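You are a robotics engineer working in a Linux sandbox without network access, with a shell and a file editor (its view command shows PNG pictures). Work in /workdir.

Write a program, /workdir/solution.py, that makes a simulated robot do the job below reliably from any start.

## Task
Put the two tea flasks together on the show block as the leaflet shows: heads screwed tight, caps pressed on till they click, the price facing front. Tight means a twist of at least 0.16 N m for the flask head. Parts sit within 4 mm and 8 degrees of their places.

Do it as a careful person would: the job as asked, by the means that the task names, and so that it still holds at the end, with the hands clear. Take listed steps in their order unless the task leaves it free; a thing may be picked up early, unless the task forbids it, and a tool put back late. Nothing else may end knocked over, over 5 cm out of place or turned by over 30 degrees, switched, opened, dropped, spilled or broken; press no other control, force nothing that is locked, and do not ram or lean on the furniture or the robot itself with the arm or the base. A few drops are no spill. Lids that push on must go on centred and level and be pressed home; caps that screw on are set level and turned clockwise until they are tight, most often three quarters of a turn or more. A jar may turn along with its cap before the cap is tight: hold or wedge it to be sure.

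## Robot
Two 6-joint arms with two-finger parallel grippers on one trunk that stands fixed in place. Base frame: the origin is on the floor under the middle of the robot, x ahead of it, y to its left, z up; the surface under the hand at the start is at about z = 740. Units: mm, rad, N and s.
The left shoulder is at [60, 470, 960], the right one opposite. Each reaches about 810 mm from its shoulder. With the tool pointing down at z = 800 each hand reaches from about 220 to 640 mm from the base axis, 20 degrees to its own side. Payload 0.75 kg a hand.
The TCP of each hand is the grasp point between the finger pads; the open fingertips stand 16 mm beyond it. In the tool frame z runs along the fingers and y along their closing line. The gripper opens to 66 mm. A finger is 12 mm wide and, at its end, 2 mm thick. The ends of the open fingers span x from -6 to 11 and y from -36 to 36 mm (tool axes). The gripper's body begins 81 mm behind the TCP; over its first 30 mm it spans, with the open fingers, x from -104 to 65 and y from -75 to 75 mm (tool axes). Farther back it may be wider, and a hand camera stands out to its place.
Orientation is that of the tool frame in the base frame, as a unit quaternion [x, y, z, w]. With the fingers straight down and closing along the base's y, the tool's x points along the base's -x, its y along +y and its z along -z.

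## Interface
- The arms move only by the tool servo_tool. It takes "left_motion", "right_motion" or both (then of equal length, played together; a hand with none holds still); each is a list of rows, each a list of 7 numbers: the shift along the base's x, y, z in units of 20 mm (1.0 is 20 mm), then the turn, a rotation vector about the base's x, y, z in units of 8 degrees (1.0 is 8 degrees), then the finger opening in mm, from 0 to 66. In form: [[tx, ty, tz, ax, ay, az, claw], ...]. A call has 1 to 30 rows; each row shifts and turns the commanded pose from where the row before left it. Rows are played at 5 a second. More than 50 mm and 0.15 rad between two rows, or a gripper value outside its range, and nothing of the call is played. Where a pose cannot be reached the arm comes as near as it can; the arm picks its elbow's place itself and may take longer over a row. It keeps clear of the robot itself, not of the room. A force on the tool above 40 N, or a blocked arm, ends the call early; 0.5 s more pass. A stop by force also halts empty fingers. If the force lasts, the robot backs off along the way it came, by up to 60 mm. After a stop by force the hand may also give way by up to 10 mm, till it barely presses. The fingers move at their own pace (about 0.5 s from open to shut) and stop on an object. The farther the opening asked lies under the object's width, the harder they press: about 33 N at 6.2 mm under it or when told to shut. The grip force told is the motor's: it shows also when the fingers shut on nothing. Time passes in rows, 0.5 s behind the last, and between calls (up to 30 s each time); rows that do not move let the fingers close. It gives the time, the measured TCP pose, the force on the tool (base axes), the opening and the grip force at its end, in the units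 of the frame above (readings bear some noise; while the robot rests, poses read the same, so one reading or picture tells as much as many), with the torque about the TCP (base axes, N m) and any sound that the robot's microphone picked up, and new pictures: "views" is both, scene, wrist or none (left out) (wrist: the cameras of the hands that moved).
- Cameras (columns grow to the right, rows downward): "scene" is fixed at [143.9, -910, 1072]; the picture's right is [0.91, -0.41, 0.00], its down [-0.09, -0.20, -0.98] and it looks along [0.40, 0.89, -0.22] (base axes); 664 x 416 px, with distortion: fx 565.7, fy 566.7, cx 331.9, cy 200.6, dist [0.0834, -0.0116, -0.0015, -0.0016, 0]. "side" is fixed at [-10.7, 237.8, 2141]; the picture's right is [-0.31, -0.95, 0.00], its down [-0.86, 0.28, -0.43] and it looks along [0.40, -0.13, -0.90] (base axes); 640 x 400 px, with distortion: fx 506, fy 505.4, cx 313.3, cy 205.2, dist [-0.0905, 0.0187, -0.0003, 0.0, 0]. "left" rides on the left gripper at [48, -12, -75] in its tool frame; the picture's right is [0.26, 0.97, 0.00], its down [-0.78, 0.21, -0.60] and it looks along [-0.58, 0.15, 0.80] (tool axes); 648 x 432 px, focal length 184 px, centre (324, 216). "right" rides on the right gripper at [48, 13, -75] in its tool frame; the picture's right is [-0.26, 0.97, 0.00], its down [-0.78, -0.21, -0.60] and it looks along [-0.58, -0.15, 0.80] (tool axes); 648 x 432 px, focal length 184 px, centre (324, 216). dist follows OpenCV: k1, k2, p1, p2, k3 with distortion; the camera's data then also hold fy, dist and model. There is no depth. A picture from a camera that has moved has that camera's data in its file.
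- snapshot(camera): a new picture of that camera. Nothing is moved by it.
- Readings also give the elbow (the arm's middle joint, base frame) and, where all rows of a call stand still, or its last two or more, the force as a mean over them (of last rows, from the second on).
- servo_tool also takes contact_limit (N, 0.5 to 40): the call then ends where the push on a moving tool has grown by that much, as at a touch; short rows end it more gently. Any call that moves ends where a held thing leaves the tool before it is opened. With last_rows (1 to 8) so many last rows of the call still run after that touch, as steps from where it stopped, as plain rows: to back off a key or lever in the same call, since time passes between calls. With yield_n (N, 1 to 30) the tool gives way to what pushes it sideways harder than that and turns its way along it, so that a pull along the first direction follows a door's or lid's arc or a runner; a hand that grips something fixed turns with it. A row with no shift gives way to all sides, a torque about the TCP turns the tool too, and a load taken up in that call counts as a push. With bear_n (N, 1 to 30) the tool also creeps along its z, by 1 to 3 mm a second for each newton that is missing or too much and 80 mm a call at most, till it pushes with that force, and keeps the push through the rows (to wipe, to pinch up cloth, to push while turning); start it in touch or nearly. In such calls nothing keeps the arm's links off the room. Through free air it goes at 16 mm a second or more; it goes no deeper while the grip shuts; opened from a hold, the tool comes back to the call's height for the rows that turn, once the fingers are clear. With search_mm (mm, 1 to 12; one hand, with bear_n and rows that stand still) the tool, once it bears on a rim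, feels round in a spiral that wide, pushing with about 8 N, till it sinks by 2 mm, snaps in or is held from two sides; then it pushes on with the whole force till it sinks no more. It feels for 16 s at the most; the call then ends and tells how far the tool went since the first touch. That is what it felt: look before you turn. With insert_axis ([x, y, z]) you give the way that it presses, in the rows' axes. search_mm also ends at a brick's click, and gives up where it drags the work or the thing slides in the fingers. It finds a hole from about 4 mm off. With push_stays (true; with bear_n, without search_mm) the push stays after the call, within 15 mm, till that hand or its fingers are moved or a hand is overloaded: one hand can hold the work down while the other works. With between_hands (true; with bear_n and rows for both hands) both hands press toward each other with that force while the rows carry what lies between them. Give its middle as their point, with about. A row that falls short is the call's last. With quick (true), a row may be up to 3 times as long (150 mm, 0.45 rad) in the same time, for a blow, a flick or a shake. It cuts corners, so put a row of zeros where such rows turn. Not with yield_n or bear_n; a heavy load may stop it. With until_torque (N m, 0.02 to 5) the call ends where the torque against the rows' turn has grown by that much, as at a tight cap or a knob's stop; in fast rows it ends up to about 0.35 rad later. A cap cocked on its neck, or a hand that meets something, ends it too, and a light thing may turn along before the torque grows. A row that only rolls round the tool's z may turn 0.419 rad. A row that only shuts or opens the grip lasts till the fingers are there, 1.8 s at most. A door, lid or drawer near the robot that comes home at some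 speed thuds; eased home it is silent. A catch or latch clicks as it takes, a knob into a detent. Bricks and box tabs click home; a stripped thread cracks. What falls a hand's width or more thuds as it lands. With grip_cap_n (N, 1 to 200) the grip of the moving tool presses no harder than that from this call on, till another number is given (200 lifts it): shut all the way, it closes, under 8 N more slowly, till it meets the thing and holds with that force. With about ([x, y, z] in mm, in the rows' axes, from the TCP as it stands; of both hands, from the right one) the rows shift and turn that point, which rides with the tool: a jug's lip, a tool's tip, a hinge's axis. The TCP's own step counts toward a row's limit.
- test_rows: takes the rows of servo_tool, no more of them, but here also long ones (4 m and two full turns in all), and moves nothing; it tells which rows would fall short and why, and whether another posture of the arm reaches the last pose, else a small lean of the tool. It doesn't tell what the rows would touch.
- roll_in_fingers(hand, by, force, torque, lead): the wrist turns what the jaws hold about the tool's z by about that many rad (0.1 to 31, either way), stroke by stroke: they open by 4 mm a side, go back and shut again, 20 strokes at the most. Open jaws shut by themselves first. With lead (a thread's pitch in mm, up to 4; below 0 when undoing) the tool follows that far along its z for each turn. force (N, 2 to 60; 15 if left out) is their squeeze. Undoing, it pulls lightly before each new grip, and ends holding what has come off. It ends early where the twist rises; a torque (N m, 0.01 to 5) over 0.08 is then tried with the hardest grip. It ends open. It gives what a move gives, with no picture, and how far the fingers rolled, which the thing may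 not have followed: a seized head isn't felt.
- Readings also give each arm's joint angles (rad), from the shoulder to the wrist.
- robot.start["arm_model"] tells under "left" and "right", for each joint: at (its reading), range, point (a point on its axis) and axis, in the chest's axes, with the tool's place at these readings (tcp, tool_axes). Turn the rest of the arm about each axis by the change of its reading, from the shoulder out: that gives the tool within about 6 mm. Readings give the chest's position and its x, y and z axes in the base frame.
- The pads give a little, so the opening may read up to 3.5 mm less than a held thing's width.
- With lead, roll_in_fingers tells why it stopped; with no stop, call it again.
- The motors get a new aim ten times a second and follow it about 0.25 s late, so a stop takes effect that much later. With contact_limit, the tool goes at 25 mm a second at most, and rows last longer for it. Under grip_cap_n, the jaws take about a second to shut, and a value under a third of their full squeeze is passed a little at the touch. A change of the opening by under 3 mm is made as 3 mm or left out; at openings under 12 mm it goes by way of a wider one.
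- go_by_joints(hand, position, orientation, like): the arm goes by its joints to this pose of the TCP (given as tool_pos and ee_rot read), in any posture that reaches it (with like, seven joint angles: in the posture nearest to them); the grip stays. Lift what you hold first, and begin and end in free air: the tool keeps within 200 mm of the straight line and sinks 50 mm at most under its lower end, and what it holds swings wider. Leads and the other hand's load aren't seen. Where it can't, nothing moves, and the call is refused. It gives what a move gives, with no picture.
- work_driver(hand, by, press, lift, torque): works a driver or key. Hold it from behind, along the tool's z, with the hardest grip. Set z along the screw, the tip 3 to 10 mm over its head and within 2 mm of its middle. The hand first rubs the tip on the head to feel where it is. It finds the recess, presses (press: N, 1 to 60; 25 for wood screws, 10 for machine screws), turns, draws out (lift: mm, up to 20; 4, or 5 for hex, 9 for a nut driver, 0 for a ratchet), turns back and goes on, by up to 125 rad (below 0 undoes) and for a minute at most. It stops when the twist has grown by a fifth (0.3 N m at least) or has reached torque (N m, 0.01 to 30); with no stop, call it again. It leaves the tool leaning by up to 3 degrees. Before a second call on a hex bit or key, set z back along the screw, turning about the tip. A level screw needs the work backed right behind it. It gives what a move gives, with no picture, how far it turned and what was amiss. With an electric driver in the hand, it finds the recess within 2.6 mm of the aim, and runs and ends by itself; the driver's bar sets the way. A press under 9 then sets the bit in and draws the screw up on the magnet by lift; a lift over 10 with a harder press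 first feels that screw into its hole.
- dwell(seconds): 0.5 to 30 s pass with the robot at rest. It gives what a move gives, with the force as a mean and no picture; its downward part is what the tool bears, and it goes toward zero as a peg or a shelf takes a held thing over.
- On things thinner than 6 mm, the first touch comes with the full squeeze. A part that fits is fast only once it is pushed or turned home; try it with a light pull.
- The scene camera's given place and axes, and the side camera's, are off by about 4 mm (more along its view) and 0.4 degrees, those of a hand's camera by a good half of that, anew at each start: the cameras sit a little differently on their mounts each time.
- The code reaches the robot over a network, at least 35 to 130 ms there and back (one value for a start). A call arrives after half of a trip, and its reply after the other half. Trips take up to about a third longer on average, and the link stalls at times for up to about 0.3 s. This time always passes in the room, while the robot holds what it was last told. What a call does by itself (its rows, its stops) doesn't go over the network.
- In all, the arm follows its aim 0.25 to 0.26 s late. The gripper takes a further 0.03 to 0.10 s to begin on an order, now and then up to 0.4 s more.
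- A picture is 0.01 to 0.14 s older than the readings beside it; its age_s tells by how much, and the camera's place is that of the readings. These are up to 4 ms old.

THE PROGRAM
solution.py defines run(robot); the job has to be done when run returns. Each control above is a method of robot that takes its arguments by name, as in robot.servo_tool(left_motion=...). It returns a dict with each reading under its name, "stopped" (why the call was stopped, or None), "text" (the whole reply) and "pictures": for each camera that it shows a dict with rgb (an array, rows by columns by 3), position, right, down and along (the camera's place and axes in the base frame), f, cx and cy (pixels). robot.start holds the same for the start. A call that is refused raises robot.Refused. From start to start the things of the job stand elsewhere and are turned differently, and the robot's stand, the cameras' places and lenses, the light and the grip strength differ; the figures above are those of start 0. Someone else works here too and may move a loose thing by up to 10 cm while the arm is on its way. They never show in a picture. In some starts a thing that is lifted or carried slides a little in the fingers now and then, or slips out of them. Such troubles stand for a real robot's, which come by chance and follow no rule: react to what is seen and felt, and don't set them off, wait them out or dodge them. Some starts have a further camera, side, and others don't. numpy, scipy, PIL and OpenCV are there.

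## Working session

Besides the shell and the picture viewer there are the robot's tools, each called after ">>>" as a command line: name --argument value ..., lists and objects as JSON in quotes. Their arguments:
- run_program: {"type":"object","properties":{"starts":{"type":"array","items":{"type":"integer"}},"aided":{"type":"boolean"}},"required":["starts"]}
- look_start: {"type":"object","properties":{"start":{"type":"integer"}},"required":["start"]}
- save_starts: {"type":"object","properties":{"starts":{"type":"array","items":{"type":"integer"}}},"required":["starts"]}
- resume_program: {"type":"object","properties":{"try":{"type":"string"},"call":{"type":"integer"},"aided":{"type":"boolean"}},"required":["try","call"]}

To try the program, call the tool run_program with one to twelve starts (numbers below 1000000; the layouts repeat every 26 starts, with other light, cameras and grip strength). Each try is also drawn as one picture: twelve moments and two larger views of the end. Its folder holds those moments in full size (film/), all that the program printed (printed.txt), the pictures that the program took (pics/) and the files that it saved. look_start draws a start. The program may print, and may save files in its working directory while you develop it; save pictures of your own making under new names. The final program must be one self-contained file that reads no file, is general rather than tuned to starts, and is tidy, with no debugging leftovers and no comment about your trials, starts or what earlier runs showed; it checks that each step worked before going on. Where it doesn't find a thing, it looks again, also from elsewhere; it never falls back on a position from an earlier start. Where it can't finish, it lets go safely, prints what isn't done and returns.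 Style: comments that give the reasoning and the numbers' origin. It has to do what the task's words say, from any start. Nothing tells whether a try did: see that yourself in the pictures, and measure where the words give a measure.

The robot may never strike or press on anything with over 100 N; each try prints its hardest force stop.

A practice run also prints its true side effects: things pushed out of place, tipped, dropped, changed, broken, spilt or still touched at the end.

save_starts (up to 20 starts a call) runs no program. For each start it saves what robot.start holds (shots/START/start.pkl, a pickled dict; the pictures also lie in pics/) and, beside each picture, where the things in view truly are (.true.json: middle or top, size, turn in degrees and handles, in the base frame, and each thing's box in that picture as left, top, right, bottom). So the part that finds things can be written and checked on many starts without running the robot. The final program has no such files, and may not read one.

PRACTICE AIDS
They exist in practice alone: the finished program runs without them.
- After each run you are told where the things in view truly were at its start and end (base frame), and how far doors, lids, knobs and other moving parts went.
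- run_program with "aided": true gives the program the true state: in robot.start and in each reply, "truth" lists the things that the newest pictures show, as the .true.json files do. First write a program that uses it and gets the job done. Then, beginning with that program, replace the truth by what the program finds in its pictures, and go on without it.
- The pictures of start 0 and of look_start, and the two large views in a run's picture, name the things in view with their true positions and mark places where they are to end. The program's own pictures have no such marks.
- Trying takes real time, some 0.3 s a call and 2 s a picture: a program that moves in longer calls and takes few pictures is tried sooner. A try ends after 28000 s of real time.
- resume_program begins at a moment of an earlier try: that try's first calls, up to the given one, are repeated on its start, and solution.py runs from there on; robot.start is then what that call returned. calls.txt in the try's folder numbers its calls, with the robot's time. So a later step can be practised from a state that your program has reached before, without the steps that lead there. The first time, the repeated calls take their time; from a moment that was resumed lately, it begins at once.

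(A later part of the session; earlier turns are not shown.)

```bash
cd /workdir; cat src/d_arm.py src/e_find.py
```

```text
# ----------------------------------------------------------------------------
# The arm. Link lengths and ranges are those of robot.start["arm_model"]. Its
# third joint is locked; the other six are counted so that both arms are alike.
# ----------------------------------------------------------------------------
SHOULDER = np.array([60.0, 470.0, 960.0])
UPPER_ARM, FOREARM, HAND = np.array([59.55, 0.0, 300.0]), 300.0, 199.7
JOINTS = [0, 1, 3, 4, 5, 6]
JOINT_SIGNS = {1: np.array([-1, 1, 1, -1, 1, -1]), -1: np.ones(6)}
JOINT_RANGE = np.array([(-3.05, 3.05), (-1.81, 1.22), (0.04, 3.10), (-3.05, 3.05), (-1.83, 2.19), (-3.05, 3.05)])
WRIST_REACH = 596.0                 # from the shoulder; rows fall short from about 597 mm on
STIFFNESS = np.array([140, 235, 360, 42, 97, 40])      # N m / rad, from the force read against the joints' lag
LAG_LEARNING = np.array([0.3, 0.7, 0.7, 0, 0.5, 0])    # the share of a miss that is put down to the lag
DOWN = np.diag([-1.0, 1.0, -1.0])   # the tool with its fingers straight down
OPEN = 66.0
PAD = np.array([4.0, 0.0, 8.0])     # the middle of the pads' last 16 mm, in the tool frame


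def chain(q):
    """The tool's pose in the shoulder's frame, and each joint's axis and a point on it."""
    R, axes, frames = np.eye(3), [], []
    for angle, (i, j, k) in zip(q, [(0, 1, 2), (2, 0, 1), (2, 0, 1), (0, 1, 2), (2, 0, 1), (0, 1, 2)]):
        step = np.eye(3)
        step[i, i] = step[j, j] = np.cos(angle)
        step[j, i], step[i, j] = np.sin(angle), -np.sin(angle)
        axes.append(R[:, k])
        R = R @ step
        frames.append(R)
    elbow = frames[1] @ UPPER_ARM
    wrist = elbow + FOREARM * frames[2][:, 2]
    return pose(wrist + HAND * R[:, 2], R), np.array(axes), np.array([0 * elbow, 0 * elbow, elbow] + [wrist] * 3)


def jacobian(q, point=(0, 0, 0)):
    T, axes, origins = chain(q)
    return np.vstack([np.cross(axes, apply(T, point) - origins).T, axes.T])


def postures(T):
    """The two elbow-up postures that give this tool pose; none where it is too far or too near."""
    wrist, upper = T[:3, 3] - HAND * T[:3, 2], np.linalg.norm(UPPER_ARM)
    reach, crank = np.linalg.norm(wrist), np.arctan2(UPPER_ARM[0], UPPER_ARM[2])
    if not 150 < reach < WRIST_REACH:
        return []
    bend = np.arccos((reach ** 2 - upper ** 2 - FOREARM ** 2) / (2 * upper * FOREARM))
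    lean = (np.arctan2(np.hypot(*wrist[:2]), wrist[2])
            - np.arctan2(FOREARM * np.sin(bend), upper + FOREARM * np.cos(bend)))
    first = [heading(wrist), lean - crank, bend + crank]
    M = chain(first + [0, 0, 0])[0][:3, :3].T @ T[:3, :3]
    roll, pitch, spin = heading(M[:, 2]), np.arccos(M[2, 2].clip(-1, 1)), np.arctan2(M[2, 1], -M[2, 0])
    return [np.r_[first, roll, pitch, spin], np.r_[first, wrap(roll + np.pi), -pitch, wrap(spin + np.pi)]]


def usual_lag(q, way):
    """How far each joint's command leads it (rad) while it moves the given way: friction and sag, as measured."""
    T, axes, _ = chain(q)
    lever, hanging = np.sin(q[1] + 0.2), axes @ np.cross(T[:3, 2], -EZ)
    lag = way * np.array([2.4, 0, 7.5, 1.7, 4.4, 2.0]) - np.array([0, 0, 4, 17 * hanging[3], 11 * hanging[4], 0])
    lag[1] = 3 - 13.5 * lever if way[1] > 0 else -30 - 29 * lever
    return lag / 1000


def finger(gap, side, corners):
    return (np.array(corners, float) + [0, (gap - OPEN) / 2, 0]) * [1, side, 1]


def gripper(gap):
    """The gripper as an obstacle. Sizes are the robot's data sheet's, shared out as the pictures show."""
    blade = [(x, y, z) for xs, ys, z in (((0, 10), (33, 36), 16), ((-27, 32), (39, 55), -50),
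                                         ((-22, 26), (39, 75), -81)) for x in xs for y in ys]
    return Shape(solids=[finger(gap, 1, blade), finger(gap, -1, blade)])


PALM = Shape(solids=[box((-32, 32), (-75, 75), (-111, -81)), box((-104, -25), (-26, 26), (-140, -81)),
                     box((30, 66), (-28, 28), (-105, -75)), box((-38, 38), (-42, 42), (-225, -111))])
PALM_SKIN = PALM.skin(20)
LINK = Shape(tubes=[(0, 42, 0, 300)])


def finger_screen(gap):
    """What the fingers hide from their own camera."""
    blade = [(9.6, 33, 17), (0.5, 33, 17), (-25, 39.5, -48), (-17, 40, -85), (24, 41, -85), (30, 41, -50),
             (20, 39, -36), (9.6, 36, 17), (0.5, 36, 17), (-17, 62, -85), (24, 62, -85), (30, 62, -50),
             (20, 56, -30), (-19, 62, -55)]
    return Shape(solids=[finger(gap, 1, blade), finger(gap, -1, blade), box((-30, 22), (-75, 75), (-110, -74))])


def finger_edges(gap):
    """The dark fingers' outlines in the tool frame, which tell how the camera sits on the hand."""
    lines = [((-0.2, 33.0, 15.1), (-22.9, 39.3, -46.5)), ((8.6, 33.1, 16), (1.2, 33.1, 16)),
             ((18.2, 55.5, -29.5), (9.3, 34.9, 16.1)), ((-17.3, 40.5, -58), (-17.5, 40.6, -66))]
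    shape = Shape(lines=[finger(gap, 1, line) for line in lines], step=(1, 1, 1))
    return [Body(shape, np.diag([1.0, side, 1, 1])) for side in (1, -1)]


class Trouble(Exception):
    """A step went otherwise than planned; the job looks again and decides anew."""


class Stopped(Trouble):
    """A move was cut short."""


class Arm:
    """One arm, seen in the kit's frame.

    The readings are degrees off the truth, but a few constants explain that to half a millimetre:
    the joints' zeros, the shoulder's place and the camera's seat. A Kalman filter learns them from
    every picture that shows the board or the block.
    """

    # One sigma (rad, mm) of: six joint zeros; shift and turn of the shoulder and of the camera's seat;
    # and the shift and turn of the tool that all this leaves unexplained at any one place.
    DOUBT = np.r_[np.array([1.5, 1, 1, 4.5, 1, 2.5]) * DEG, 10, 10, 4, np.array([0.5, 0.5, 1]) * DEG,
                  1.6, 1.6, 3, np.full(3, 0.3 * DEG), np.full(3, 0.5), np.full(3, 0.15 * DEG)]

    def __init__(self, robot, side, kit):
        self.robot, self.side, self.name = robot, side, 'left' if side > 0 else 'right'
        self.shoulder = SHOULDER * [1, side, 1]
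        self.stand = inv(kit) @ pose(self.shoulder)
        self.seat = pose((47.7, -12.7 * side, -75.45),
                         Rotation.from_euler('ZYX', [90 - 14.85 * side, 0, -36.65], degrees=True).as_matrix())
        self.x, self.P = np.zeros(24), np.diag(self.DOUBT ** 2)
        self.way, self.extra_lag = np.ones(6), {1: np.zeros(6), -1: np.zeros(6)}
        self.opening, self.heard = OPEN, ''
        self.held = self.in_hand = self.board = None
        self.shunned = []                       # postures in which the present part gave trouble
        self.read(robot.start)
        self.commanded(self.q)

    # -- where things are ------------------------------------------------------

    def read(self, reply):
        self.reply, self.gap = reply, reply[self.name + '_finger_gap']
        self.heard += reply.get('heard', '')
        q = np.array(reply[self.name + '_joint angles'])[JOINTS] * JOINT_SIGNS[self.side]
        # Angles are told to 1 mrad only, the tool's place to 0.1 mm: let that sharpen them.
        J, miss = jacobian(q)[:3], reply[self.name + '_tool_pos'] - self.shoulder - chain(q)[0][:3, 3]
        self.q = q + J.T @ np.linalg.solve(J @ J.T + 300 ** 2 * np.eye(3), miss)

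    def base(self, x=None):
        return moved(self.stand, (self.x if x is None else x)[6:12])

    def tool(self, q=None, x=None):
        x = self.x if x is None else x
        return moved(self.base(x) @ chain((self.q if q is None else q) + x[:6])[0], x[18:])

    def mount(self, x=None):
        return self.seat @ moved(np.eye(4), (self.x if x is None else x)[12:18])

    def solve(self, T, near=None):
        """The readings at which the tool truly has the pose T: all of them, or the one nearest to a posture."""
        found = [q - self.x[:6] for q in postures(inv(self.base()) @ moved(T, -self.x[18:]))]
        found = [q for q in found if ((JOINT_RANGE[:, 0] < q) & (q < JOINT_RANGE[:, 1])).all()]
        return found if near is None else min(found, key=lambda q: np.abs(q - near).sum(), default=None)

    def dislike(self, q):
        """The cost of a posture for being like those that have just given trouble."""
        return 2 * sum(np.abs(q - other).max() < 0.2 for other in self.shunned)

    def bodies(self):
        """The arm as an obstacle to sight and to the other arm."""
        joints = apply(self.base(), chain(self.q + self.x[:6])[2][1:4])
        links = [Body(LINK, pose(a, Rotation.align_vectors([b - a], [EZ])[0].as_matrix()))
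                 for a, b in zip(joints, joints[1:])]
        return links + [Body(PALM, self.tool()), Body(gripper(self.gap), self.tool())]

    # -- calibration -----------------------------------------------------------

    def learn(self, picture, camera, bodies, others, tries):
        """Update the constants from a picture of known bodies; camera(x) is its pose as they predict it.

        tries are (stages, start in sigmas along the most doubtful way); the first good fit ends them.
        """
        picture.T = camera(self.x)
        H = np.stack([twist(camera(self.x + 1e-3 * d), picture.T) for d in np.diag(self.DOUBT)], 1) / (1e-3 * self.DOUBT)
        # Sorted so that the first freedom is the one that moves the picture most, a turn counting at 200 mm.
        scale = np.repeat([1.0, 200.0], 3)
        spread, axes = np.linalg.eigh(H @ self.P @ H.T * np.outer(scale, scale))
        free = (axes * np.sqrt(spread))[:, ::-1] / scale[:, None]
        # The bodies moving one way is the camera moving the other.
        fits = (Fit([picture], bodies, others, picture.eye, -free, stages, start * np.eye(6)[0]) for stages, start in tries)
        _, fit = best_of(((f.total - f.a @ f.a / 4) / (f.count + 10), f) for f in fits)
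        if fit and fit.support > 0.42 and fit.a @ fit.a < 60:
            gain = self.P @ H.T @ np.linalg.inv(free).T
            step = gain @ fit.a
            self.x = self.x + step
            self.P = self.P - gain @ (np.eye(6) - fit.doubt) @ gain.T
            # Some doubt returns: for the curvature over a long step, and so that the filter never goes deaf.
            self.P += np.diag((0.02 * self.DOUBT) ** 2 + (0.02 * self.DOUBT * np.abs(step / self.DOUBT).max()) ** 2)
            picture.T = camera(self.x)
        return fit.support if fit else 0

    def locate(self, picture, landmarks, others, rough=False):
        """Place a picture from the hand's camera in the kit's frame by the landmarks in it."""
        self.x[18:], self.P[18:], self.P[:, 18:] = 0, 0, 0
        self.P[18:, 18:] = np.diag(self.DOUBT[18:] ** 2)
        sight = (picture, lambda x: self.tool(picture.q, x) @ self.mount(x), landmarks, others)
        if rough:
            self.learn(*sight, [(((50, True), (25, True), (10, True)), start) for start in (0, -1, 1, -2, 2)])
        picture.support = self.learn(*sight, [(((6, True), (3, False)), 0), (((20, True), (8, True), (3, False)), 0)])

    def snapshot(self, rough=False):
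        reply = self.call('snapshot', camera=self.name)
        picture = Picture(reply['pictures'][self.name])
        if rough:
            self.learn(picture, self.mount, finger_edges(self.gap), [],
                       [(((16, True), (6, True), (3, True)), start) for start in (0, -1, 1)])
        picture.q, picture.screens = self.q, [Body(finger_screen(self.gap), inv(self.mount()))]
        return picture

    # -- motion ----------------------------------------------------------------

    def call(self, control, **arguments):
        try:
            reply = getattr(self.robot, control)(**arguments)
        except self.robot.Refused as refusal:
            raise Trouble(f'{control} was refused: {refusal}')
        if self.name + '_joint angles' in reply:
            self.read(reply)
        return reply

    def commanded(self, q):
        """Rows count from the commanded pose, which no reading tells, so it is kept track of.
        That drifts by some millimetres in a thousand rows, which is why the arm jumps now and then."""
        self.order, self.command, self.push = q, chain(q)[0], np.zeros(3)

    def jump(self, q):
        """Go by joints through free air; that sets the commanded pose exactly."""
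        before, target, like = self.q, chain(q)[0], np.zeros(7)
        like[JOINTS] = q * JOINT_SIGNS[self.side]
        self.call('go_by_joints', hand=self.name, position=(target[:3, 3] + self.shoulder).tolist(),
                  orientation=Rotation.from_matrix(target[:3, :3]).as_quat().tolist(), like=like.tolist())
        self.commanded(q)
        self.way = np.where(self.q >= before, 1.0, -1.0)

    def play(self, path, push=(0, 0, 0), free=True):
        """Lead the joints through the postures, a row each, while the pads come to push with the given force.

        The joints are springs with friction, so each is commanded ahead by its lag, and by the
        deflection that the push takes. In free air, what they still miss corrects the lags.
        """
        aim, moving, rows = self.q, np.zeros(6, bool), []
        pushes = np.linspace(self.push, push, len(path) + 1)[1:]
        waist = self.order[0] - aim[0]
        for k, (q, self.push) in enumerate(zip(path, pushes)):
            # A joint with next to nothing to do keeps its command, and so stays put in its friction.
            goes = (np.abs(q - aim) > 0.0005) | moving & ((q - aim) * self.way > 0)
            self.way, aim, moving = np.where(goes, np.sign(q - aim), self.way), np.where(goes, q, aim), moving | goes
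            lag = usual_lag(aim, self.way) + np.where(self.way > 0, self.extra_lag[1], self.extra_lag[-1])
            if moving[0]:                       # the waist is hardly damped: a sudden lead would make it coast
                lag[0] = waist = waist + (lag[0] - waist) / min(3, len(path) - k)
            self.order = np.where(moving, aim + lag, self.order)
            load = jacobian(aim + self.x[:6], PAD)[:3].T @ self.push / 1000
            target = chain(self.order + load / STIFFNESS)[0]
            step = twist(target, self.command)
            n = int(max(np.linalg.norm(step[:3]) / 48, np.linalg.norm(step[3:]) / 0.145)) + 1
            rows += [np.r_[step[:3] / 20 / n, step[3:] / (8 * DEG) / n, self.opening].tolist()] * n
            self.command = target
        for k in range(0, len(rows), 30):
            self.servo(rows[k:k + 30])
        if free:
            miss = np.where(moving, aim - self.q, 0).clip(-0.03, 0.03) * LAG_LEARNING
            for way, extra in self.extra_lag.items():
                extra[:] = (extra + miss * np.where(self.way == way, 1, 0.3)).clip(-0.07, 0.07)

    def servo(self, rows, **options):
        reply = self.call('servo_tool', **{self.name + '_motion': rows}, **options)
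        cut_short = reply['stopped'] or next((key for key in reply if 'out of reach' in key), None)
        if cut_short:
            self.commanded(self.q)              # after a stop the command is the measured pose
            raise Stopped(f'the {self.name} arm stopped: {cut_short}')

    def grip(self, opening, force=None):
        """Work the fingers while the arm's command stays as it is; a gentle grip takes a second to shut."""
        self.opening = float(np.clip(opening, 0, OPEN))
        row = [0] * 6 + [self.opening]
        self.servo([row]) if force is None else self.servo([row] * 3, grip_cap_n=force)

    def follow(self, poses, q=None):
        """Postures through the poses, going on from the posture q; None where the arm cannot follow."""
        q, path = self.q if q is None else q, []
        for T in poses:
            before, q = q, self.solve(T, q)
            if q is None or np.abs(q - before).max() > 0.5:
                return None
            path.append(q)
        return path

    def line(self, T, step=8.0, q=None):
        """Postures that lead the pads straight to where the pose T has them, slow at both ends."""
        origin = self.tool(q) @ pose(PAD)
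        way = twist(T @ pose(PAD), origin)
        shares = eased(max(np.linalg.norm(way[:3]), 150 * np.linalg.norm(way[3:])) / step)
        return self.follow([moved(origin, share * way) @ pose(-PAD) for share in shares], q)

    def glide(self, T, step=8.0, **options):
        self.play(self.sure(self.line(T, step)), **options)

    def sure(self, path):
        if path is None:
            raise Trouble(f'the {self.name} arm cannot go that way')
        return path

    def near(self, T, point, within, q=None):
        """Whether the given point of the tool is where the pose T has it; height and tilt matter least."""
        miss = apply(T, point) - apply(self.tool(q), point)
        turn = np.linalg.norm(twist(T, self.tool(q))[3:])
        return np.hypot(*miss[:2]) < within and abs(miss[2]) < 2 + within and turn < (0.7 + within) * DEG

    def nudge(self, T, point, shoulder=0):
        """The turn of the wrist's joints, and of the shoulder if asked, that best brings the point to its place."""
        weights = np.array([1, 1, 1 if shoulder else 0.15, 35, 35, 35])
        miss = np.r_[apply(T, point) - apply(self.tool(), point), twist(T, self.tool())[3:]]
        J = np.kron(np.eye(2), self.base()[:3, :3]) @ jacobian(self.q + self.x[:6], point)
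        J = J * weights[:, None] * [0, shoulder, 0, 1, 1, 1]
        return np.linalg.solve(J.T @ J + 4 * np.eye(6), J.T @ (miss * weights))

    def dip(self, T):
        """Bring the pads a short way down without the waist and the elbow, whose stick and slip is worth 5 mm.
        Those two are commanded to the middle of their friction, where they stay put."""
        nudge = self.nudge(T, PAD, shoulder=1)
        slack = self.q + (usual_lag(self.q, np.ones(6)) + usual_lag(self.q, -np.ones(6))) / 2
        self.order = np.where([1, 0, 1, 0, 0, 0], slack, self.order)
        self.play([self.q + share * nudge for share in eased(5)])

    def settle(self, T, point=PAD, within=0.8):
        """Correct the pose. The wrist has little friction, so it takes up small misses alone; the
        big joints stop true only after a run-up, so for a larger miss the hand comes down anew.
        The wrist follows its command to half a degree only, which is why this can take a few goes."""
        for _ in range(4):
            if self.near(T, point, within):
                return
            nudge = self.nudge(T, point)
            if self.near(T, point, 0.8 * within, self.q + nudge):
                self.play([self.q + share * nudge for share in (0.5, 0.9, 1)], free=False)
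            else:
                rise = self.sure(self.line(shifted(T, 8 * EZ), 3))
                self.play(rise + self.sure(self.line(T, 3, rise[-1])))
        if not self.near(T, point, 4.5):
            raise Trouble(f'the {self.name} hand does not get to its place')


def eased(rows):
    """Shares of a way that takes this many rows at full speed; the slow end keeps the joints from coasting."""
    n = int(np.ceil(1.5 * rows)) + 1
    t = np.arange(1, n + 1) / n
    return t * t * (3 - 2 * t)


def swing(q0, q1, step=40.0):
    """Postures along the straight way in joint space."""
    longest = max(np.linalg.norm(jacobian(q) @ (q1 - q0) * np.repeat([1, 300], 3)) for q in (q0, (q0 + q1) / 2, q1))
    return [q0 + share * (q1 - q0) for share in eased(max(longest, 150 * np.abs(q1 - q0).max()) / step)]


# ----------------------------------------------------------------------------
# Finding a part: its colour votes for places, and its edges decide.
# ----------------------------------------------------------------------------
CELL = 4.0
GRID = np.stack(np.meshgrid(np.arange(-380, 290, CELL), np.arange(-580, 581, CELL), indexing='ij'), -1)


def beyond(xy, x_range, y_range):
    """How far places lie outside a rectangle along x and along y; negative inside."""
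    return np.abs(xy - [np.mean(x_range), np.mean(y_range)]) - [np.ptp(x_range) / 2, np.ptp(y_range) / 2]


def floor_under(xy):
    z = np.where(beyond(xy, BOARD_X, BOARD_Y).max(-1) < 0, BOARD_TOP, TABLE_TOP)
    for stand in STANDS.values():
        z = np.where(np.linalg.norm(xy - stand[:2], axis=-1) < 25, BOARD_TOP + 8, z)
    return np.where(beyond(xy, BLOCK_X, BLOCK_Y).max(-1) < 0, BLOCK_TOP, z)


def board_colour(picture, things):
    """The board's log-colour in this picture, which stands for light and camera; None if too little is seen."""
    points = np.array(list(itertools.product(np.linspace(*BOARD_X, 20)[1:-1], np.linspace(*BOARD_Y, 44)[1:-1],
                                             [BOARD_TOP + 0.1])))
    seen = points[picture.sees(points, things, -3)]
    return np.median(picture.at(picture.log, picture.project(seen)), 0) if len(seen) > 40 else None


@functools.lru_cache(24)
def colour_votes(picture, colour):
    """A map of the picture: 1 on this colour, -1 on bare board or wood, 0 elsewhere."""
    r, g, b = np.moveaxis(picture.log - picture.board, 2, 0)
    light, warm, green = (r + g + b) / 3, r - b, g - (r + b) / 2
    # The limits lie midway between the colours' clusters, measured against the board under many lights.
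    bare = ((light > -0.35) & (np.abs(warm) < 0.06) & (np.abs(green) < 0.04)
            | (light > -0.2) & (warm > 0.47) & (np.abs(green - 0.05) < 0.07))
    own = {'black': light < -0.65, 'green': (green > 0.15) & (warm < 0.52), 'yellow': (green > 0.16) & (warm > 0.6),
           'steel': (np.abs(green - 0.02) < 0.08) & (warm < 0.62),
           'red': (green < -0.08) | (light > -0.2) & (green < 0.02)}[colour]
    return np.where(bare, -1, own).astype(np.float32)


def covered(picture, things):
    """A map of the picture: where it shows the robot or one of these things."""
    pixels = np.stack(np.meshgrid(*(np.arange(1, n, 3) for n in picture.size)), -1)
    rays = np.c_[(pixels.reshape(-1, 2) - picture.centre) / picture.f, np.ones(pixels.size // 2)] @ picture.T[:3, :3].T
    ends = picture.eye + rays * ((picture.eye[2] - TABLE_TOP) / np.maximum(-rays[:, 2:], 0.1))
    known = ~picture.sees(ends, things, -2.5)
    return cv2.resize(known.reshape(pixels.shape[:2]).astype(np.uint8), tuple(picture.size),
                      interpolation=cv2.INTER_NEAREST) > 0


def attitudes(kind):
    """The ways that a part can rest, as lists of poses over the point under its middle."""
    headings = [rot(a * DEG * EZ) for a in range(0, 360, 15)]
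    if kind is SIGN:
        return [[pose(R=R) for R in headings if R[0, 0] > 0]]
    if kind is RING:
        return [[pose(R=R) for R in headings]]
    # On its side a part leans from its widest rim down to its foot.
    foot = kind.shape.tubes[0][1]
    over = rot((np.pi / 2 - np.arcsin((kind.width / 2 - foot) / kind.height)) * EY)
    return [[pose()], [pose(R=R) @ pose((-kind.height / 2, 0, foot), over) for R in headings]]


def restings(kind, xy, attitude):
    """The poses that the part may have at this place: near the board's edge it may lean over it."""
    outside = beyond(xy, BOARD_X, BOARD_Y)
    out, radius = outside.max(), kind.shape.tubes[0][1] if kind.round else 0
    if not -6 < out < radius + 6 or attitude[2, 2] < 0.9:
        return [pose(np.r_[xy, floor_under(xy)]) @ attitude]
    outward = np.eye(3)[outside.argmax()] * np.sign(xy[outside.argmax()])
    tilt = np.arcsin(min((BOARD_TOP - TABLE_TOP) / (radius + max(out, 0) + 1e-6), 1))
    leaning = pose(np.r_[xy, TABLE_TOP + radius * np.sin(tilt)] - outward * np.sin(tilt) * kind.height / 2,
                   rot(tilt * np.cross(EZ, outward)))
    return [T @ attitude for T, possible in ((pose(np.r_[xy, BOARD_TOP]), out < 8), (leaning, kind.round),
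                                             (pose(np.r_[xy, TABLE_TOP]), out > radius - 6)) if possible]


def rest_freedom(part, shift, turn):
    """How a part at rest may be off: one that stands on a level face can only slide and spin."""
    level = part.T[2, 2] > 0.999
    return freedom((shift, shift, 0.7 if level else 2),
                   (0.3 if level else 3,) * 2 + (0 if part.kind.round and level else turn,))


def judge(part, pictures, things, free, about=None, outlines_first=True):
    """Lay the part on the edges near its pose: (score, pose). The score is the share of its edges
    that are found, less where its colour is missing; true poses get about 0.7, others under 0.45."""
    fit = Fit(pictures, [part], things, part.middle if about is None else about, free, ((8, outlines_first), (3, False)))
    T = spun_like(fit.move @ part.T, part.T) if part.kind.round else fit.move @ part.T
    points = apply(T, part.kind.inside)
    votes = np.concatenate([p.at(colour_votes(p, part.colour), p.project(points[p.sees(points, things)]))
                            for p in pictures])
    colour = votes.sum() / (np.abs(votes).sum() + 0.1 * len(votes) + 1)
    if part.offered and part.kind in (HEAD, CAP):
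        colour = 2 * votes.sum() / (len(votes) + 1) - 0.7   # a bare neck has like edges, but a third of the colour
    elif part.offered and part.kind is STRAINER:
        colour = 1                                          # its rim mirrors whatever is round it
    elif part.placed and not (votes < 0).any():
        colour = max(colour, 0.5)                           # of a flask, often just the steel neck is in sight
    elif part.kind is STRAINER and unit(part.middle - pictures[0].eye) @ T[:3, 2] > 0.6:
        colour = max(colour, 0.45)                          # its underside mirrors the board
    return fit.total / (fit.count + 10) * min(colour + 0.3, 1), T


def best_of(sightings, enough=0.62):
    """The best of some (score, pose), which are worked out only until one is good enough."""
    best = 0, None
    for sighting in sightings:
        best = max(best, sighting, key=lambda s: s[0])
        if best[0] > enough:
            break
    return best


def sightings_near(part, pictures, things, free, spread=6):
    """Fits from the part's pose and, as one may catch on a shadow, from some places round it."""
    for by in np.vstack([np.zeros(3), circle(spread, 0, 5)]):
        for outlines_first in (True, False):
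            yield judge(part.at(shifted(part.T, by)), pictures, things, free, outlines_first=outlines_first)


def by_loop(ring, pictures, things):
    """(score, pose) of a ring spun to where its loop is seen; its circles fit however it is spun."""
    poses = [ring.T @ spin(a * DEG) for a in range(0, 360, 4)]
    points, votes = np.vstack([apply(T, LOOP.inside[:40]) for T in poses]), 0
    for picture in pictures:
        yellow = picture.at(colour_votes(picture, 'yellow'), picture.project(points)) > 0.3
        votes += (np.where(yellow, 1, -0.5) * picture.sees(points, things)).reshape(len(poses), -1).sum(1)
    free, foot, band = freedom(0.7, (0, 0, 4), ring.T[:3, :3]), ring.T[:3, 3], Body(Shape(RING.shape.tubes), ring.T)
    score, T = best_of(judge(Part(LOOP, 0, 'yellow', poses[k]), pictures, things + [band], free, foot)
                       for k in np.argsort(-votes)[:4] if votes[k] > 8)
    # The whole ring then shows how much of the loop's offset is the ring's play.
    return score, judge(ring.at(T), pictures, things, free, foot, False)[1] if score > 0.35 else ring.T


def search(part, pictures, coloured, wooden, allowed):
    """The best (score, pose) for the part on the allowed cells; other coloured things get no votes."""
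    if not allowed.any():
        return 0, None
    kind, floor, things = part.kind, floor_under(GRID), coloured + wooden
    maps = [np.minimum(colour_votes(picture, part.colour), ~covered(picture, coloured)) for picture in pictures]

    @functools.lru_cache(None)
    def layer(level):
        points = np.dstack([GRID, floor + level * 2 * CELL + 3])
        uvs = [picture.project(points) for picture in pictures]
        votes = sum(p.at(m, uv) * p.shows(uv) for p, m, uv in zip(pictures, maps, uvs))
        return np.pad(votes, 25)

    def rough_sightings(poses):
        scores = np.zeros((len(poses), *floor.shape), np.float32)
        for score, attitude in zip(scores, poses):
            for i, j, level in np.round((apply(attitude, kind.inside) - 3 * EZ) / [CELL, CELL, 2 * CELL]).astype(int):
                score += layer(max(level, 0))[25 + i:, 25 + j:][:floor.shape[0], :floor.shape[1]] / len(kind.inside)
        best = scores.max(0) * allowed
        for _ in range(4):
            i, j = np.unravel_index(best.argmax(), best.shape)
            if best[i, j] < 0.3:
                return
            best[np.linalg.norm(GRID - GRID[i, j], axis=2) < 45] = 0
            k = scores[:, i, j].argmax()
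            # A colour blob hardly tells how a lying part is turned, nor its two ends apart.
            tries = poses[k % 2::2] if abs(poses[k][2, 2]) < 0.9 else [poses[k]]
            guesses = [part.at(T) for attitude in tries for T in restings(kind, GRID[i, j], attitude)]
            yield best_of((judge(guess, pictures, things, rest_freedom(guess, 5, 12)) for guess in guesses), 1)

    def sightings():
        for poses in attitudes(kind):
            for score, T in rough_sightings(poses):
                yield score, T
                if score > 0.15:
                    yield from sightings_near(part.at(T), pictures, things, rest_freedom(part.at(T), 5, 12), 8)

    def has_room(T):
        return T is not None and all((thing.distance(apply(T, kind.inside), 1) < -1).mean() < 0.15 for thing in coloured)

    score, T = best_of(sighting for sighting in sightings() if has_room(sighting[1]))
    return score, by_loop(part.at(T), pictures, things)[1] if kind is RING and score else T
```

```bash
cd /workdir; cat src/f_room.py src/g_hands.py
```

```text
# ----------------------------------------------------------------------------
# What stands where, and how a hand gets past it.
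# ----------------------------------------------------------------------------
# Viewpoints (place, azimuth, tilt) with y counted toward the arm's own side. The first is where a hand
# waits; the first four show that half of the table between them, the rest see behind the taller things.
VIEWS = [((-200, 340, 950), -15, 5), ((-40, 330, 960), 20, 20), ((-120, 150, 960), -60, 15), ((-230, 150, 930), 25, -5),
         ((0, 210, 950), -50, 35), ((-120, 430, 930), 50, 10), ((-240, 250, 900), -70, 0)]
# Scores at which a part is taken as found where a closer look once missed it, as found, and as worth a closer look.
SURE, FOUND, LIKELY = 0.62, 0.5, 0.3


def locate_kit(picture):
    """The kit's frame in the base frame, to a centimetre or two."""
    fits = []
    for x, y in itertools.product(range(425, 726, 75), range(-240, 241, 60)):
        guess = pose((x, y, 0))
        fit = Fit([picture], [Body(b.shape, guess @ b.T) for b in (BOARD, BLOCK)], [], np.array([x, y, BLOCK_TOP]),
                  freedom((60, 60, 8), (0.5, 0.5, 6)), ((40, True), (15, True), (5, True)))
        fits.append((fit.total, fit.support, fit.move @ guess))
    _, support, T = max(fits, key=lambda f: f[0])
    if support < 0.45:
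        raise Trouble('the board with the show block is not made out')
    return pose(np.r_[apply(T, (0, 0, BLOCK_TOP))[:2], 0], rot(heading(T[:3, 0]) * EZ))


def tool_axes(azimuth, tilt):
    """Fingers down, then leaning by tilt toward the azimuth; they close across that direction."""
    return rot(azimuth * EZ) @ rot(-tilt * EY) @ DOWN


def strain(q, easy_reach=570):
    """How awkward a posture is for fine work: near full stretch or a joint's stop, the wrist straight or wound up."""
    reach, spare = np.linalg.norm(chain(q)[2][3]), np.minimum(q - JOINT_RANGE[:, 0], JOINT_RANGE[:, 1] - q)
    spare[1] *= 2                       # the shoulder moves the hand farthest, so it needs the least spare
    return ((max(reach - easy_reach, 0) / 8) ** 2 + (max(0.35 - abs(q[4]), 0) / 0.12) ** 2
            + (max(0.2 - spare.min(), 0) / 0.04) ** 2 + 0.3 * q[3] ** 2 + 0.1 * q[5] ** 2
            + 100 * (reach > WRIST_REACH - 4))


@functools.lru_cache(None)
def finger_skin(gap):
    return gripper(gap).skin(7)


class Room:
    def __init__(self, robot, kit):
        self.arms = {side: Arm(robot, side, kit) for side in (1, -1)}
        colours = {RING: 'yellow', STRAINER: 'steel', CAP: 'yellow', SIGN: 'red'}
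        self.parts = {(kind, side): Part(kind, side, colours.get(kind, 'black' if side > 0 else 'green'))
                      for kind in STACK for side in ((0,) if kind is SIGN else (1, -1))}
        self.block = pose()                     # how far the show block, which lies loose, has moved
        self.leaflet = Body(easel(25), pose())  # its place varies by that much, till it is measured
        # The robot's own platform reaches to x = 170 in the base frame.
        self.platform = Body(Shape(solids=[box((-200, 175), (-700, 700), (0, 880))]), inv(kit))

    # -- seeing ----------------------------------------------------------------

    def show_block(self):
        return [Body(body.shape, self.block @ body.T) for body in SHOW_BLOCK]

    def coloured(self, *but):
        for arm in self.arms.values():
            if arm.held:
                arm.held.T = arm.tool() @ arm.in_hand
        return [self.leaflet, self.platform] + [p for p in self.parts.values() if p.T is not None and p not in but]

    def things(self, *but):
        return self.coloured(*but) + FITTINGS + self.show_block()

    def stack(self, side):
        return [part for part in self.parts.values() if part.placed and part.side == side]

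    def look(self, arm, rough=False):
        picture = arm.snapshot(rough)
        picture.other_arm = self.arms[-arm.side].bodies()
        arm.locate(picture, [BOARD] + self.show_block(), self.coloured() + FITTINGS, rough)
        colour = board_colour(picture, self.things())
        picture.board = arm.board = arm.board if colour is None else colour
        return picture

    def survey(self):
        """Calibrate both arms on the board, and find the parts in the same pictures."""
        for arm in self.arms.values():
            arm.jump(self.viewpoint(arm, (-200, 340, 980), 0, 0))
        pictures = {}
        for side, arm in self.arms.items():
            pictures[side] = []
            for k, view in enumerate(VIEWS[:4]):
                self.travel(arm, self.viewpoint(arm, *view))
                pictures[side].append(self.look(arm, rough=k < 2))
            for picture in pictures[side]:      # the first ones were placed by an arm that knew less
                arm.locate(picture, [BOARD] + self.show_block(), self.coloured() + FITTINGS)
            if np.median([picture.support for picture in pictures[side]]) < 0.45:
                raise Trouble(f'the {arm.name} camera does not make out the board')
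            self.park(arm)
        pictures[0] = pictures[1] + pictures[-1]
        fit = max((Fit(pictures[0], [LEAFLET], [], LEAFLET.shape.bounds[0] * [1, 0, 1], freedom((6, 15, 0), (0, 0, 1)),
                       ((10, True), (4, True)), (0, start, 0)) for start in (0, -1.3, 1.3)), key=lambda f: f.support)
        if fit.support > 0.5:
            self.leaflet = Body(easel(3), fit.move)
        # Tall and plainly coloured parts first, so that they are not taken for the others.
        for kind in (FLASK, HEAD, BOOT, RING, CAP, SIGN, STRAINER):
            for part in (p for p in self.parts.values() if p.kind is kind):
                self.spot(part, pictures[part.side], FOUND, GRID[..., 1] * part.side > -30)

    def spot(self, part, pictures, needed, allowed=True):
        """Search the pictures for a part whose place is not known; True if it is found."""
        denied = np.zeros(GRID.shape[:2], bool)
        for place in part.not_at:
            denied |= np.linalg.norm(GRID - place, axis=2) < 50
        for cells, bar in ((allowed & denied, SURE), (allowed & ~denied, needed)):
            score, T = search(part, pictures, self.coloured(part), FITTINGS + self.show_block(), cells)
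            part.T = T if score > bar else None
            if part.T is not None:
                return True
        return False

    def tour(self, side):
        """Pictures from one viewpoint after another, beginning on that side."""
        for side in (side, -side):
            arm = self.use(side)
            for view in VIEWS:
                self.travel(arm, self.viewpoint(arm, *view))
                yield self.look(arm)

    def inspect(self, arm, point):
        """A picture of that point on the block, from as near and as steeply above as the arm manages with ease."""
        options, ahead = [], heading(point - arm.base()[:3, 3])
        for aside, rise, distance, tilt in itertools.product((0, -25, 25), (55, 45, 35), (190, 240, 300, 370), (15, 30)):
            R = tool_axes(ahead + aside * DEG, tilt * DEG)
            eye = point - distance * rot((ahead + aside * DEG) * EZ) @ rot(rise * DEG * EY) @ EX
            options += [(strain(q, 560) + distance / 50 - rise / 10 + abs(aside) / 25 - tilt / 30, q)
                        for q in arm.solve(pose(eye - R @ arm.seat[:3, 3], R))]
        options.sort(key=lambda option: option[0])
        arm.opening = OPEN
        self.travel(arm, arm.sure(next((q for _, q in options if self.clearance(arm, [q], OPEN) > 16), None)))
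        picture = self.look(arm)
        self.watch_block(arm, picture)
        return picture

    def confirm(self, part, picture, needed=0.35):
        """Sharpen the pose of a part at rest; False if it is not where it was."""
        others, guesses = self.things(part), [part]
        if not part.placed and part.kind.round and lean(part.T) < 25 * DEG:
            guesses += [part.at(T) for T in restings(part.kind, part.middle[:2], pose()) if lean(T) + lean(part.T) > 0.1]
        if part.placed and len(Edges(picture, [part], others, 1).points) < 40:
            # So little of it is in sight that it cannot be doubted; what is stacked with it tells where it stands.
            stack = [other for other in self.stack(part.side) if other.kind.round] or [part]
            fit = Fit([picture], stack, self.things(*stack), part.middle, freedom((2, 2, 0.7)), ((8, True), (3, False)))
            score, T = 1, fit.move @ part.T
        else:                                   # a part in its place has little play: take the nearest fair fit
            doubt, enough = (1.5, 0.5) if part.placed else (3, 0.62)
            score, T = best_of((best_of(sightings_near(guess, [picture], others, rest_freedom(guess, doubt, 4), 2 * doubt),
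                                        enough) for guess in guesses), enough)
        if score <= needed:
            return False
        if part.placed:                         # what is stacked there stands on one axis, seen or not
            for other in self.stack(part.side):
                other.T = pose(np.r_[T[:2, 3], other.T[2, 3]], other.T[:3, :3])
        else:
            part.T = by_loop(part.at(T), [picture], others)[1] if part.kind is RING else T
        return True

    def watch_block(self, arm, picture):
        """Measure the show block against the board, since it lies loose and can be shifted."""
        others = self.coloured() + FITTINGS

        def sighting(by, doubt, stages):
            bodies = [Body(body.shape, pose(by) @ body.T) for body in self.show_block()]
            fit = Fit([picture], bodies, others, apply(self.block, BLOCK_TOP * EZ) + by,
                      freedom((doubt, doubt, 0), (0, 0, doubt / 2)), stages)
            return fit.total / (fit.count + 10), fit.move @ pose(by)

        arm.locate(picture, [BOARD], self.things())
        score, move = sighting((0, 0, 0), 4, ((16, True), (6, True), (3, False)))
        if score > 0.5:
            self.block = move @ self.block
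        elif len(Edges(picture, self.show_block(), others, 1).points) > 80:
            shifts = sorted(itertools.product(range(-100, 101, 25), range(-100, 101, 25), [0]), key=np.linalg.norm)
            score, move = best_of(sighting(by, 15, ((30, True), (12, True), (5, True), (3, False))) for by in shifts)
            if score > 0.55:
                self.block = move @ self.block
                for part in self.stack(1) + self.stack(-1) + self.stack(0):
                    part.T = move @ part.T
                raise Trouble('the show block has moved')

    # -- getting about ---------------------------------------------------------

    def clearance(self, arm, path, gap, load=None, but=(), cap=20):
        """The least room (mm) that the hand, the forearm and a load (its points in the tool frame) keep."""
        fine = finger_skin(round(gap)) if load is None else np.vstack([finger_skin(round(gap)), load])
        points, spare = [], np.r_[np.zeros(len(fine)), np.full(len(PALM_SKIN), 3), np.full(6, 45)]
        for q in path:
            elbow, wrist = apply(arm.base(), chain(q + arm.x[:6])[2][2:4])
            points += [apply(arm.tool(q), np.vstack([fine, PALM_SKIN])), np.linspace(elbow, wrist, 6)]
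        points, spare = np.vstack(points), np.tile(spare, len(path))
        obstacles = [TABLE, BOARD] + self.things(arm.held, *but) + self.arms[-arm.side].bodies()
        return min((body.distance(points, cap + 45) - spare).min() for body in obstacles).clip(None, cap)

    @staticmethod
    def raised(arm, q, z):
        """A posture with the tool at the height z, drawn toward the shoulder if the reach asks for it."""
        T = arm.tool(q)
        back = unit((arm.base()[:3, 3] - T[:3, 3]) * [1, 1, 0])
        options = (arm.solve(shifted(T, (z - T[2, 3]) * EZ + pull * back), q) for pull in range(0, 160, 15))
        return q if z <= T[2, 3] else next((option for option in options if option is not None), None)

    def travel(self, arm, goal):
        """Take the hand to a posture: empty over the height of a flask, loaded no higher than needed."""
        load = apply(arm.in_hand, arm.held.kind.skin) if arm.held else None
        gap = arm.gap if arm.held else arm.opening
        # The hand trails its command by some millimetres; at either end it may be nearer than that to things.
        needed = min(14, self.clearance(arm, [arm.q, goal], gap, load) - 1.5)
        start, end = arm.tool()[:3, 3], arm.tool(goal)[:3, 3]
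        lowest = min(start[2], end[2])
        if np.linalg.norm(end - start) > 60 and not arm.held:
            lowest = 925
        elif np.linalg.norm(end - start) > 60 and arm.held.kind is FLASK:
            lowest = max(start[2], end[2]) + 30     # it can slide that far in the fingers on the way
        for z in [lowest] + list(np.arange(max(start[2], end[2], lowest), 1130, 25)):
            stops = [arm.q, self.raised(arm, arm.q, z), self.raised(arm, goal, z), goal]
            if any(stop is None for stop in stops):
                continue
            legs = [(a, b) for a, b in zip(stops, stops[1:]) if a is not b]
            if all(self.clearance(arm, swing(a, b, 18), gap, load) >= needed for a, b in legs):
                return arm.play([q for a, b in legs for q in swing(a, b, 30 if arm.held else 40)])
        raise Trouble(f'no free way for the {arm.name} hand')

    @staticmethod
    def viewpoint(arm, place, azimuth, tilt):
        T = pose(np.multiply(place, [1, arm.side, 1]), tool_axes(azimuth * arm.side * DEG, tilt * DEG))
        return arm.sure(min(arm.solve(T), key=strain, default=None))

    def parked(self, arm):
        return np.abs(self.viewpoint(arm, *VIEWS[0]) - arm.q).max() < 0.1

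    def park(self, arm):
        if not self.parked(arm):
            self.travel(arm, self.viewpoint(arm, *VIEWS[0]))
            arm.jump(arm.order)

    def use(self, side):
        """The arm of that side, once the other is out of its way."""
        self.park(self.arms[-side])
        return self.arms[side]


# ----------------------------------------------------------------------------
# Taking a part and setting it down.
# ----------------------------------------------------------------------------
ALL_ROUND = np.arange(-180, 180, 10) * DEG


def grasp(height, azimuth, tilt, point=PAD):
    """The tool's pose in a part's frame, with the pads on either side of its axis."""
    R = tool_axes(azimuth, tilt)
    return pose(height * EZ - R @ point, R)


def grasps(part):
    """The ways to hold a part. A round one is spun to suit instead; the fingers must miss a ring's loop."""
    azimuths = {RING: [a for a in ALL_ROUND if abs(np.sin(a)) < 0.8], SIGN: [0, np.pi]}.get(part.kind, [0])
    holds, tilts = [(part.kind.grip_height, PAD)], range(0, 76, 5)
    if lean(part.T) > 45 * DEG:
        tilts = range(0, 176, 3)
        if part.kind is STRAINER:       # its rim may lie out of reach, and its foot just within that of the pads' ends
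            holds += [(15, PAD), (9, PAD + (1.5, 0, 4))]
    return [grasp(height, azimuth, tilt * DEG, point) for height, point in holds for azimuth in azimuths for tilt in tilts]


def opening_for(part, tool):
    """The opening that leaves 9 mm on either side of the part where the pads are."""
    height = apply(inv(part.T) @ tool, PAD)[2]
    widths = [2 * outer for _, outer, low, high in part.shape.tubes if low - 12 < height < high + 12]
    return min(OPEN, max(widths, default=part.kind.width) + 18)


def backed(tool, by):
    """The tool drawn up by that much, and back, which spares reach."""
    way = EZ - tool[:3, 2]
    return shifted(tool, by * way / way[2])


def clear_of(part, tool, over=26):
    """The tool backed off till its pads are that high over the part; the fingertips hang 9 mm lower."""
    return backed(tool, max(apply(part.T, part.kind.skin)[:, 2].max() - apply(tool, PAD)[2], 4) + over)


class Hands(Room):
    # -- planning --------------------------------------------------------------

    @staticmethod
    def stances(arm, part, T, G, setting):
        """(cost, the part's pose, posture) for the grasp G on the part at T, cheapest first."""
        found = []
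        for angle in ALL_ROUND if part.kind.round or setting and part.kind is RING else [0]:
            spun = T @ spin(angle)
            _, slope, upward = (spun @ G)[2, :3]
            if abs(slope) < 0.3 and upward < -0.2:              # the fingers close level, and come from above
                # A ring that arrives turned wrongly can be put right, but that takes more work.
                cost = 30 * slope ** 2 + (3 + abs(angle) if part.kind is RING and abs(angle) > DEG else 0)
                cost += 3.5 * max(upward + np.cos(40 * DEG), 0)     # a flat hand's camera sees little of the board
                found += [(cost + strain(q) + arm.dislike(q), spun, q) for q in arm.solve(spun @ G)]
        return sorted(found, key=lambda stance: stance[0])

    def crowding(self, arm, part, T, q):
        """The cost of what stands round the open hand at this posture and on its ways in; None if it hits."""
        there, tool = part.at(T), arm.tool(q)
        opening = opening_for(there, tool)
        ways = [arm.line(end, 25, q) for end in (clear_of(there, tool), shifted(tool, (STACK[part.kind][2] + 25) * EZ))]
        if any(way is None for way in ways):
            return None
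        room = self.clearance(arm, [q] + ways[0] + ways[1], opening, but=[part], cap=10)
        hand = apply(tool, np.vstack([finger_skin(round(opening)), PALM_SKIN]))
        fits = arm.held or there.distance(hand, 5).min() > 1
        return (1 - room / 10) ** 2 * 3 if room > 1 and fits else None

    def best_stance(self, arm, part, stances):
        best = None
        for cost, T, q in stances:          # a part that lies may have rolled to the very end of the reach
            if best and cost >= best[0] or cost > (14 if lean(T) < 45 * DEG else 35):
                break
            crowding = self.crowding(arm, part, T, q)
            if crowding is not None and (best is None or cost + crowding < best[0]):
                best = cost + crowding, T, q
        return best

    def plan(self, arm, part, goal):
        """(cost, grasp, the part's pose, posture) to take the part so that it can be set at goal, or None."""
        options = []
        for G in grasps(part):
            taking = self.stances(arm, part, part.T, G, False)
            setting = taking and self.stances(arm, part, goal, G, True)
            if setting:
                options.append((taking[0][0] + setting[0][0], G, taking, setting))
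        best = None
        for least, G, taking, setting in sorted(options, key=lambda option: option[0]):
            if best and least >= best[0]:
                break
            taking = self.best_stance(arm, part, taking)
            setting = taking and self.best_stance(arm, part, setting)
            if setting and (best is None or taking[0] + setting[0] < best[0]):
                best = taking[0] + setting[0], G, *taking[1:]
        return best

    def free_places(self, part, arms):
        """A few roomy, level places within easy reach of these arms."""
        xy = GRID[::5, ::5].reshape(-1, 2)
        xy = xy[(np.abs(beyond(xy, BOARD_X, BOARD_Y).max(1)) > 40) & (beyond(xy, BLOCK_X, BLOCK_Y).max(1) > 45)
                & (np.abs(xy[:, 1]) < BOARD_Y[1])]
        points = np.c_[xy, floor_under(xy) + 5]
        room = np.min([body.distance(points, 100) for body in self.things(part)], 0)
        cost = (100 - room) / 15 + np.max([np.abs(np.linalg.norm(xy - a.base()[:2, 3], axis=1) - 460) for a in arms], 0) / 30
        cost += np.maximum(beyond(xy, BOARD_X, BOARD_Y).max(1), 0) / 50
        for _ in range(3):
            place = xy[cost.argmin()]
            cost[np.linalg.norm(xy - place, axis=1) < 70] = np.inf
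            yield place

    def rests(self, part, arms):
        """Poses in which a part can be put aside: standing if that can be done, else lying."""
        places = list(self.free_places(part, arms))
        for poses, xy in itertools.product(attitudes(part.kind), places):
            for attitude in poses[::2]:
                yield pose(np.r_[xy, floor_under(xy)]) @ attitude

    # -- the part in the fingers -----------------------------------------------

    def check_held(self, arm, picture):
        """Measure how the part sits in the fingers: it can slide and swivel between the pads."""
        part, tool = arm.held, arm.tool()
        if not self.holds(arm):
            raise Trouble(f'the {part.name} is not in the fingers')
        others, pad = self.things(part), apply(tool, PAD)
        free, forward = freedom((2, 0.6, 2), (1, 3, 1), tool[:3, :3]), np.cross(tool[:3, 1], EZ)
        centred = shifted(part.T, (pad - part.middle) @ tool[:3, 1] * tool[:3, 1])
        downs = (0, -5, 5, -10, -16) + ((-22, -28, -35) if part.kind is FLASK else ())
        slides = sorted(itertools.product(downs, (0, -5, 5), (0, -8, 8, -18, 18)),
                        key=lambda s: np.linalg.norm(np.multiply(s, (0.5, 1.2, 0.5))))
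        guesses = (shifted(turned(centred, swivel * DEG * tool[:3, 1], pad), down * EZ + ahead * forward)
                   for down, ahead, swivel in slides)
        sightings = (judge(part.at(T), [picture], others, free, pad, outlines_first)
                     for T in guesses for outlines_first in (False, True))

        def worth(score, T):
            """Threads and holes offer false edges, so a slide has to earn its place, and end between the pads."""
            x, y, z = apply(inv(T), pad)
            gripped = np.hypot(x, y) < 12 and -7 < z < part.kind.height + 7
            return gripped * score - 0.008 * min(np.linalg.norm((T - centred)[:3, 3]), 10), T

        sightings = itertools.starmap(worth, sightings)
        score, T = best_of(itertools.islice(sightings, 10), 0.66)
        if score < 0.55:
            score, T = best_of(itertools.chain([(score, T)], sightings), 0.55)
        if score < 0.42:
            raise Trouble(f'the {part.name} sits oddly in the fingers')
        arm.in_hand = inv(tool) @ T

    @staticmethod
    def holds(arm):
        """Fingers that are told to shut stay apart only on a thing."""
        return arm.opening == 0 and arm.gap > 0.6 * arm.held.kind.width

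    # -- taking and setting ----------------------------------------------------

    def pick(self, arm, part, plan):
        """Take the part, looking thrice on the way in; False if it has moved, and must be planned for anew."""
        _, G, part.T, q = plan

        def stays():
            planned, picture = part.T, self.look(arm)
            if not self.confirm(part, picture):
                self.lose(part, picture)
            if part.T is not None and np.linalg.norm(twist(part.T, planned) * np.repeat([1, 80], 3)) < 12:
                return True
            self.withdraw(arm, part.at(planned))
            return False

        arm.opening = opening_for(part, part.T @ G)
        self.travel(arm, arm.sure(arm.solve(clear_of(part, part.T @ G), q)))
        if not stays():
            return False
        arm.glide(clear_of(part, part.T @ G, 15), step=4)
        if not stays():
            return False
        arm.settle(clear_of(part, part.T @ G, 15), within=1.2)
        if part.kind is SIGN:                   # the open fingers clear its edges by 4 mm only
            arm.dip(backed(part.T @ G, 4))
        else:
            arm.glide(backed(part.T @ G, 4), step=6)
        if not stays():
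            return False
        arm.glide(part.T @ G, step=3)
        arm.settle(part.T @ G, within=1.3)
        arm.grip(0, part.kind.grip_force)
        arm.held, arm.in_hand, part.not_at = part, inv(arm.tool()) @ part.T, []
        if not self.holds(arm):
            raise Trouble(f'the fingers shut without the {part.name}')
        part.unplace()
        self.lift(arm, shifted(arm.tool(), max(25, STACK[part.kind][2] + 12) * EZ))
        self.check_held(arm, self.look(arm))
        return True

    def lose(self, part, picture):
        """The part is not where it was. It may have been moved a little way, so search this picture first."""
        place = part.middle[:2]
        if not self.spot(part, [picture], FOUND, np.linalg.norm(GRID - place, axis=2) < 130):
            part.not_at.append(place)

    def release(self, arm):
        part, arm.held = arm.held, None
        part.T = arm.tool() @ arm.in_hand
        arm.grip(opening_for(part, arm.tool()))
        self.withdraw(arm, part)

    def withdraw(self, arm, part):
        if self.clearance(arm, [arm.q], arm.opening) < 20 or part.distance(apply(arm.tool(), [PAD]), 60)[0] < 25:
            self.lift(arm, clear_of(part, arm.tool()))

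    @staticmethod
    def lift(arm, T):
        """Go up to the pose T; where the reach runs out, swing up about the shoulder instead."""
        angle = (T[2, 3] - arm.tool()[2, 3]) / np.linalg.norm((T - arm.base())[:2, 3])
        arm.play(arm.line(T) or swing(arm.q, arm.q - angle * np.eye(6)[1], 8))

    def hover(self, arm, goal, height):
        """Bring the held part to that height over goal; gives how it is to be spun there, None if it cannot be."""
        stance = self.best_stance(arm, arm.held, self.stances(arm, arm.held, goal, inv(arm.in_hand), True))
        if stance is None:
            return None
        _, T, q = stance
        self.travel(arm, arm.sure(arm.solve(shifted(T, height * EZ) @ inv(arm.in_hand), q)))
        return inv(goal) @ T

    def set_down(self, arm, rest):
        """Put the held part on a free place; False if the way it is held does not allow that pose."""
        for fall in (0, 4, 9):                  # fingers that reach lower than the part have to let it fall a little
            spun = self.hover(arm, shifted(rest, fall * EZ), 25)
            if spun is not None:
                break
        else:
            return False
        try:
            self.check_held(arm, self.look(arm))
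        except Trouble:
            if not self.holds(arm):
                raise
        arm.glide(shifted(rest @ spun, (fall - 1.5) * EZ) @ inv(arm.in_hand), step=4, free=False)
        part = arm.held
        self.release(arm)
        part.T = rest @ spun
        return True

    def put_aside(self, arm):
        if not any(self.set_down(arm, rest) for rest in self.rests(arm.held, [arm])):
            raise Trouble(f'there is no place for the {arm.held.name}')
```

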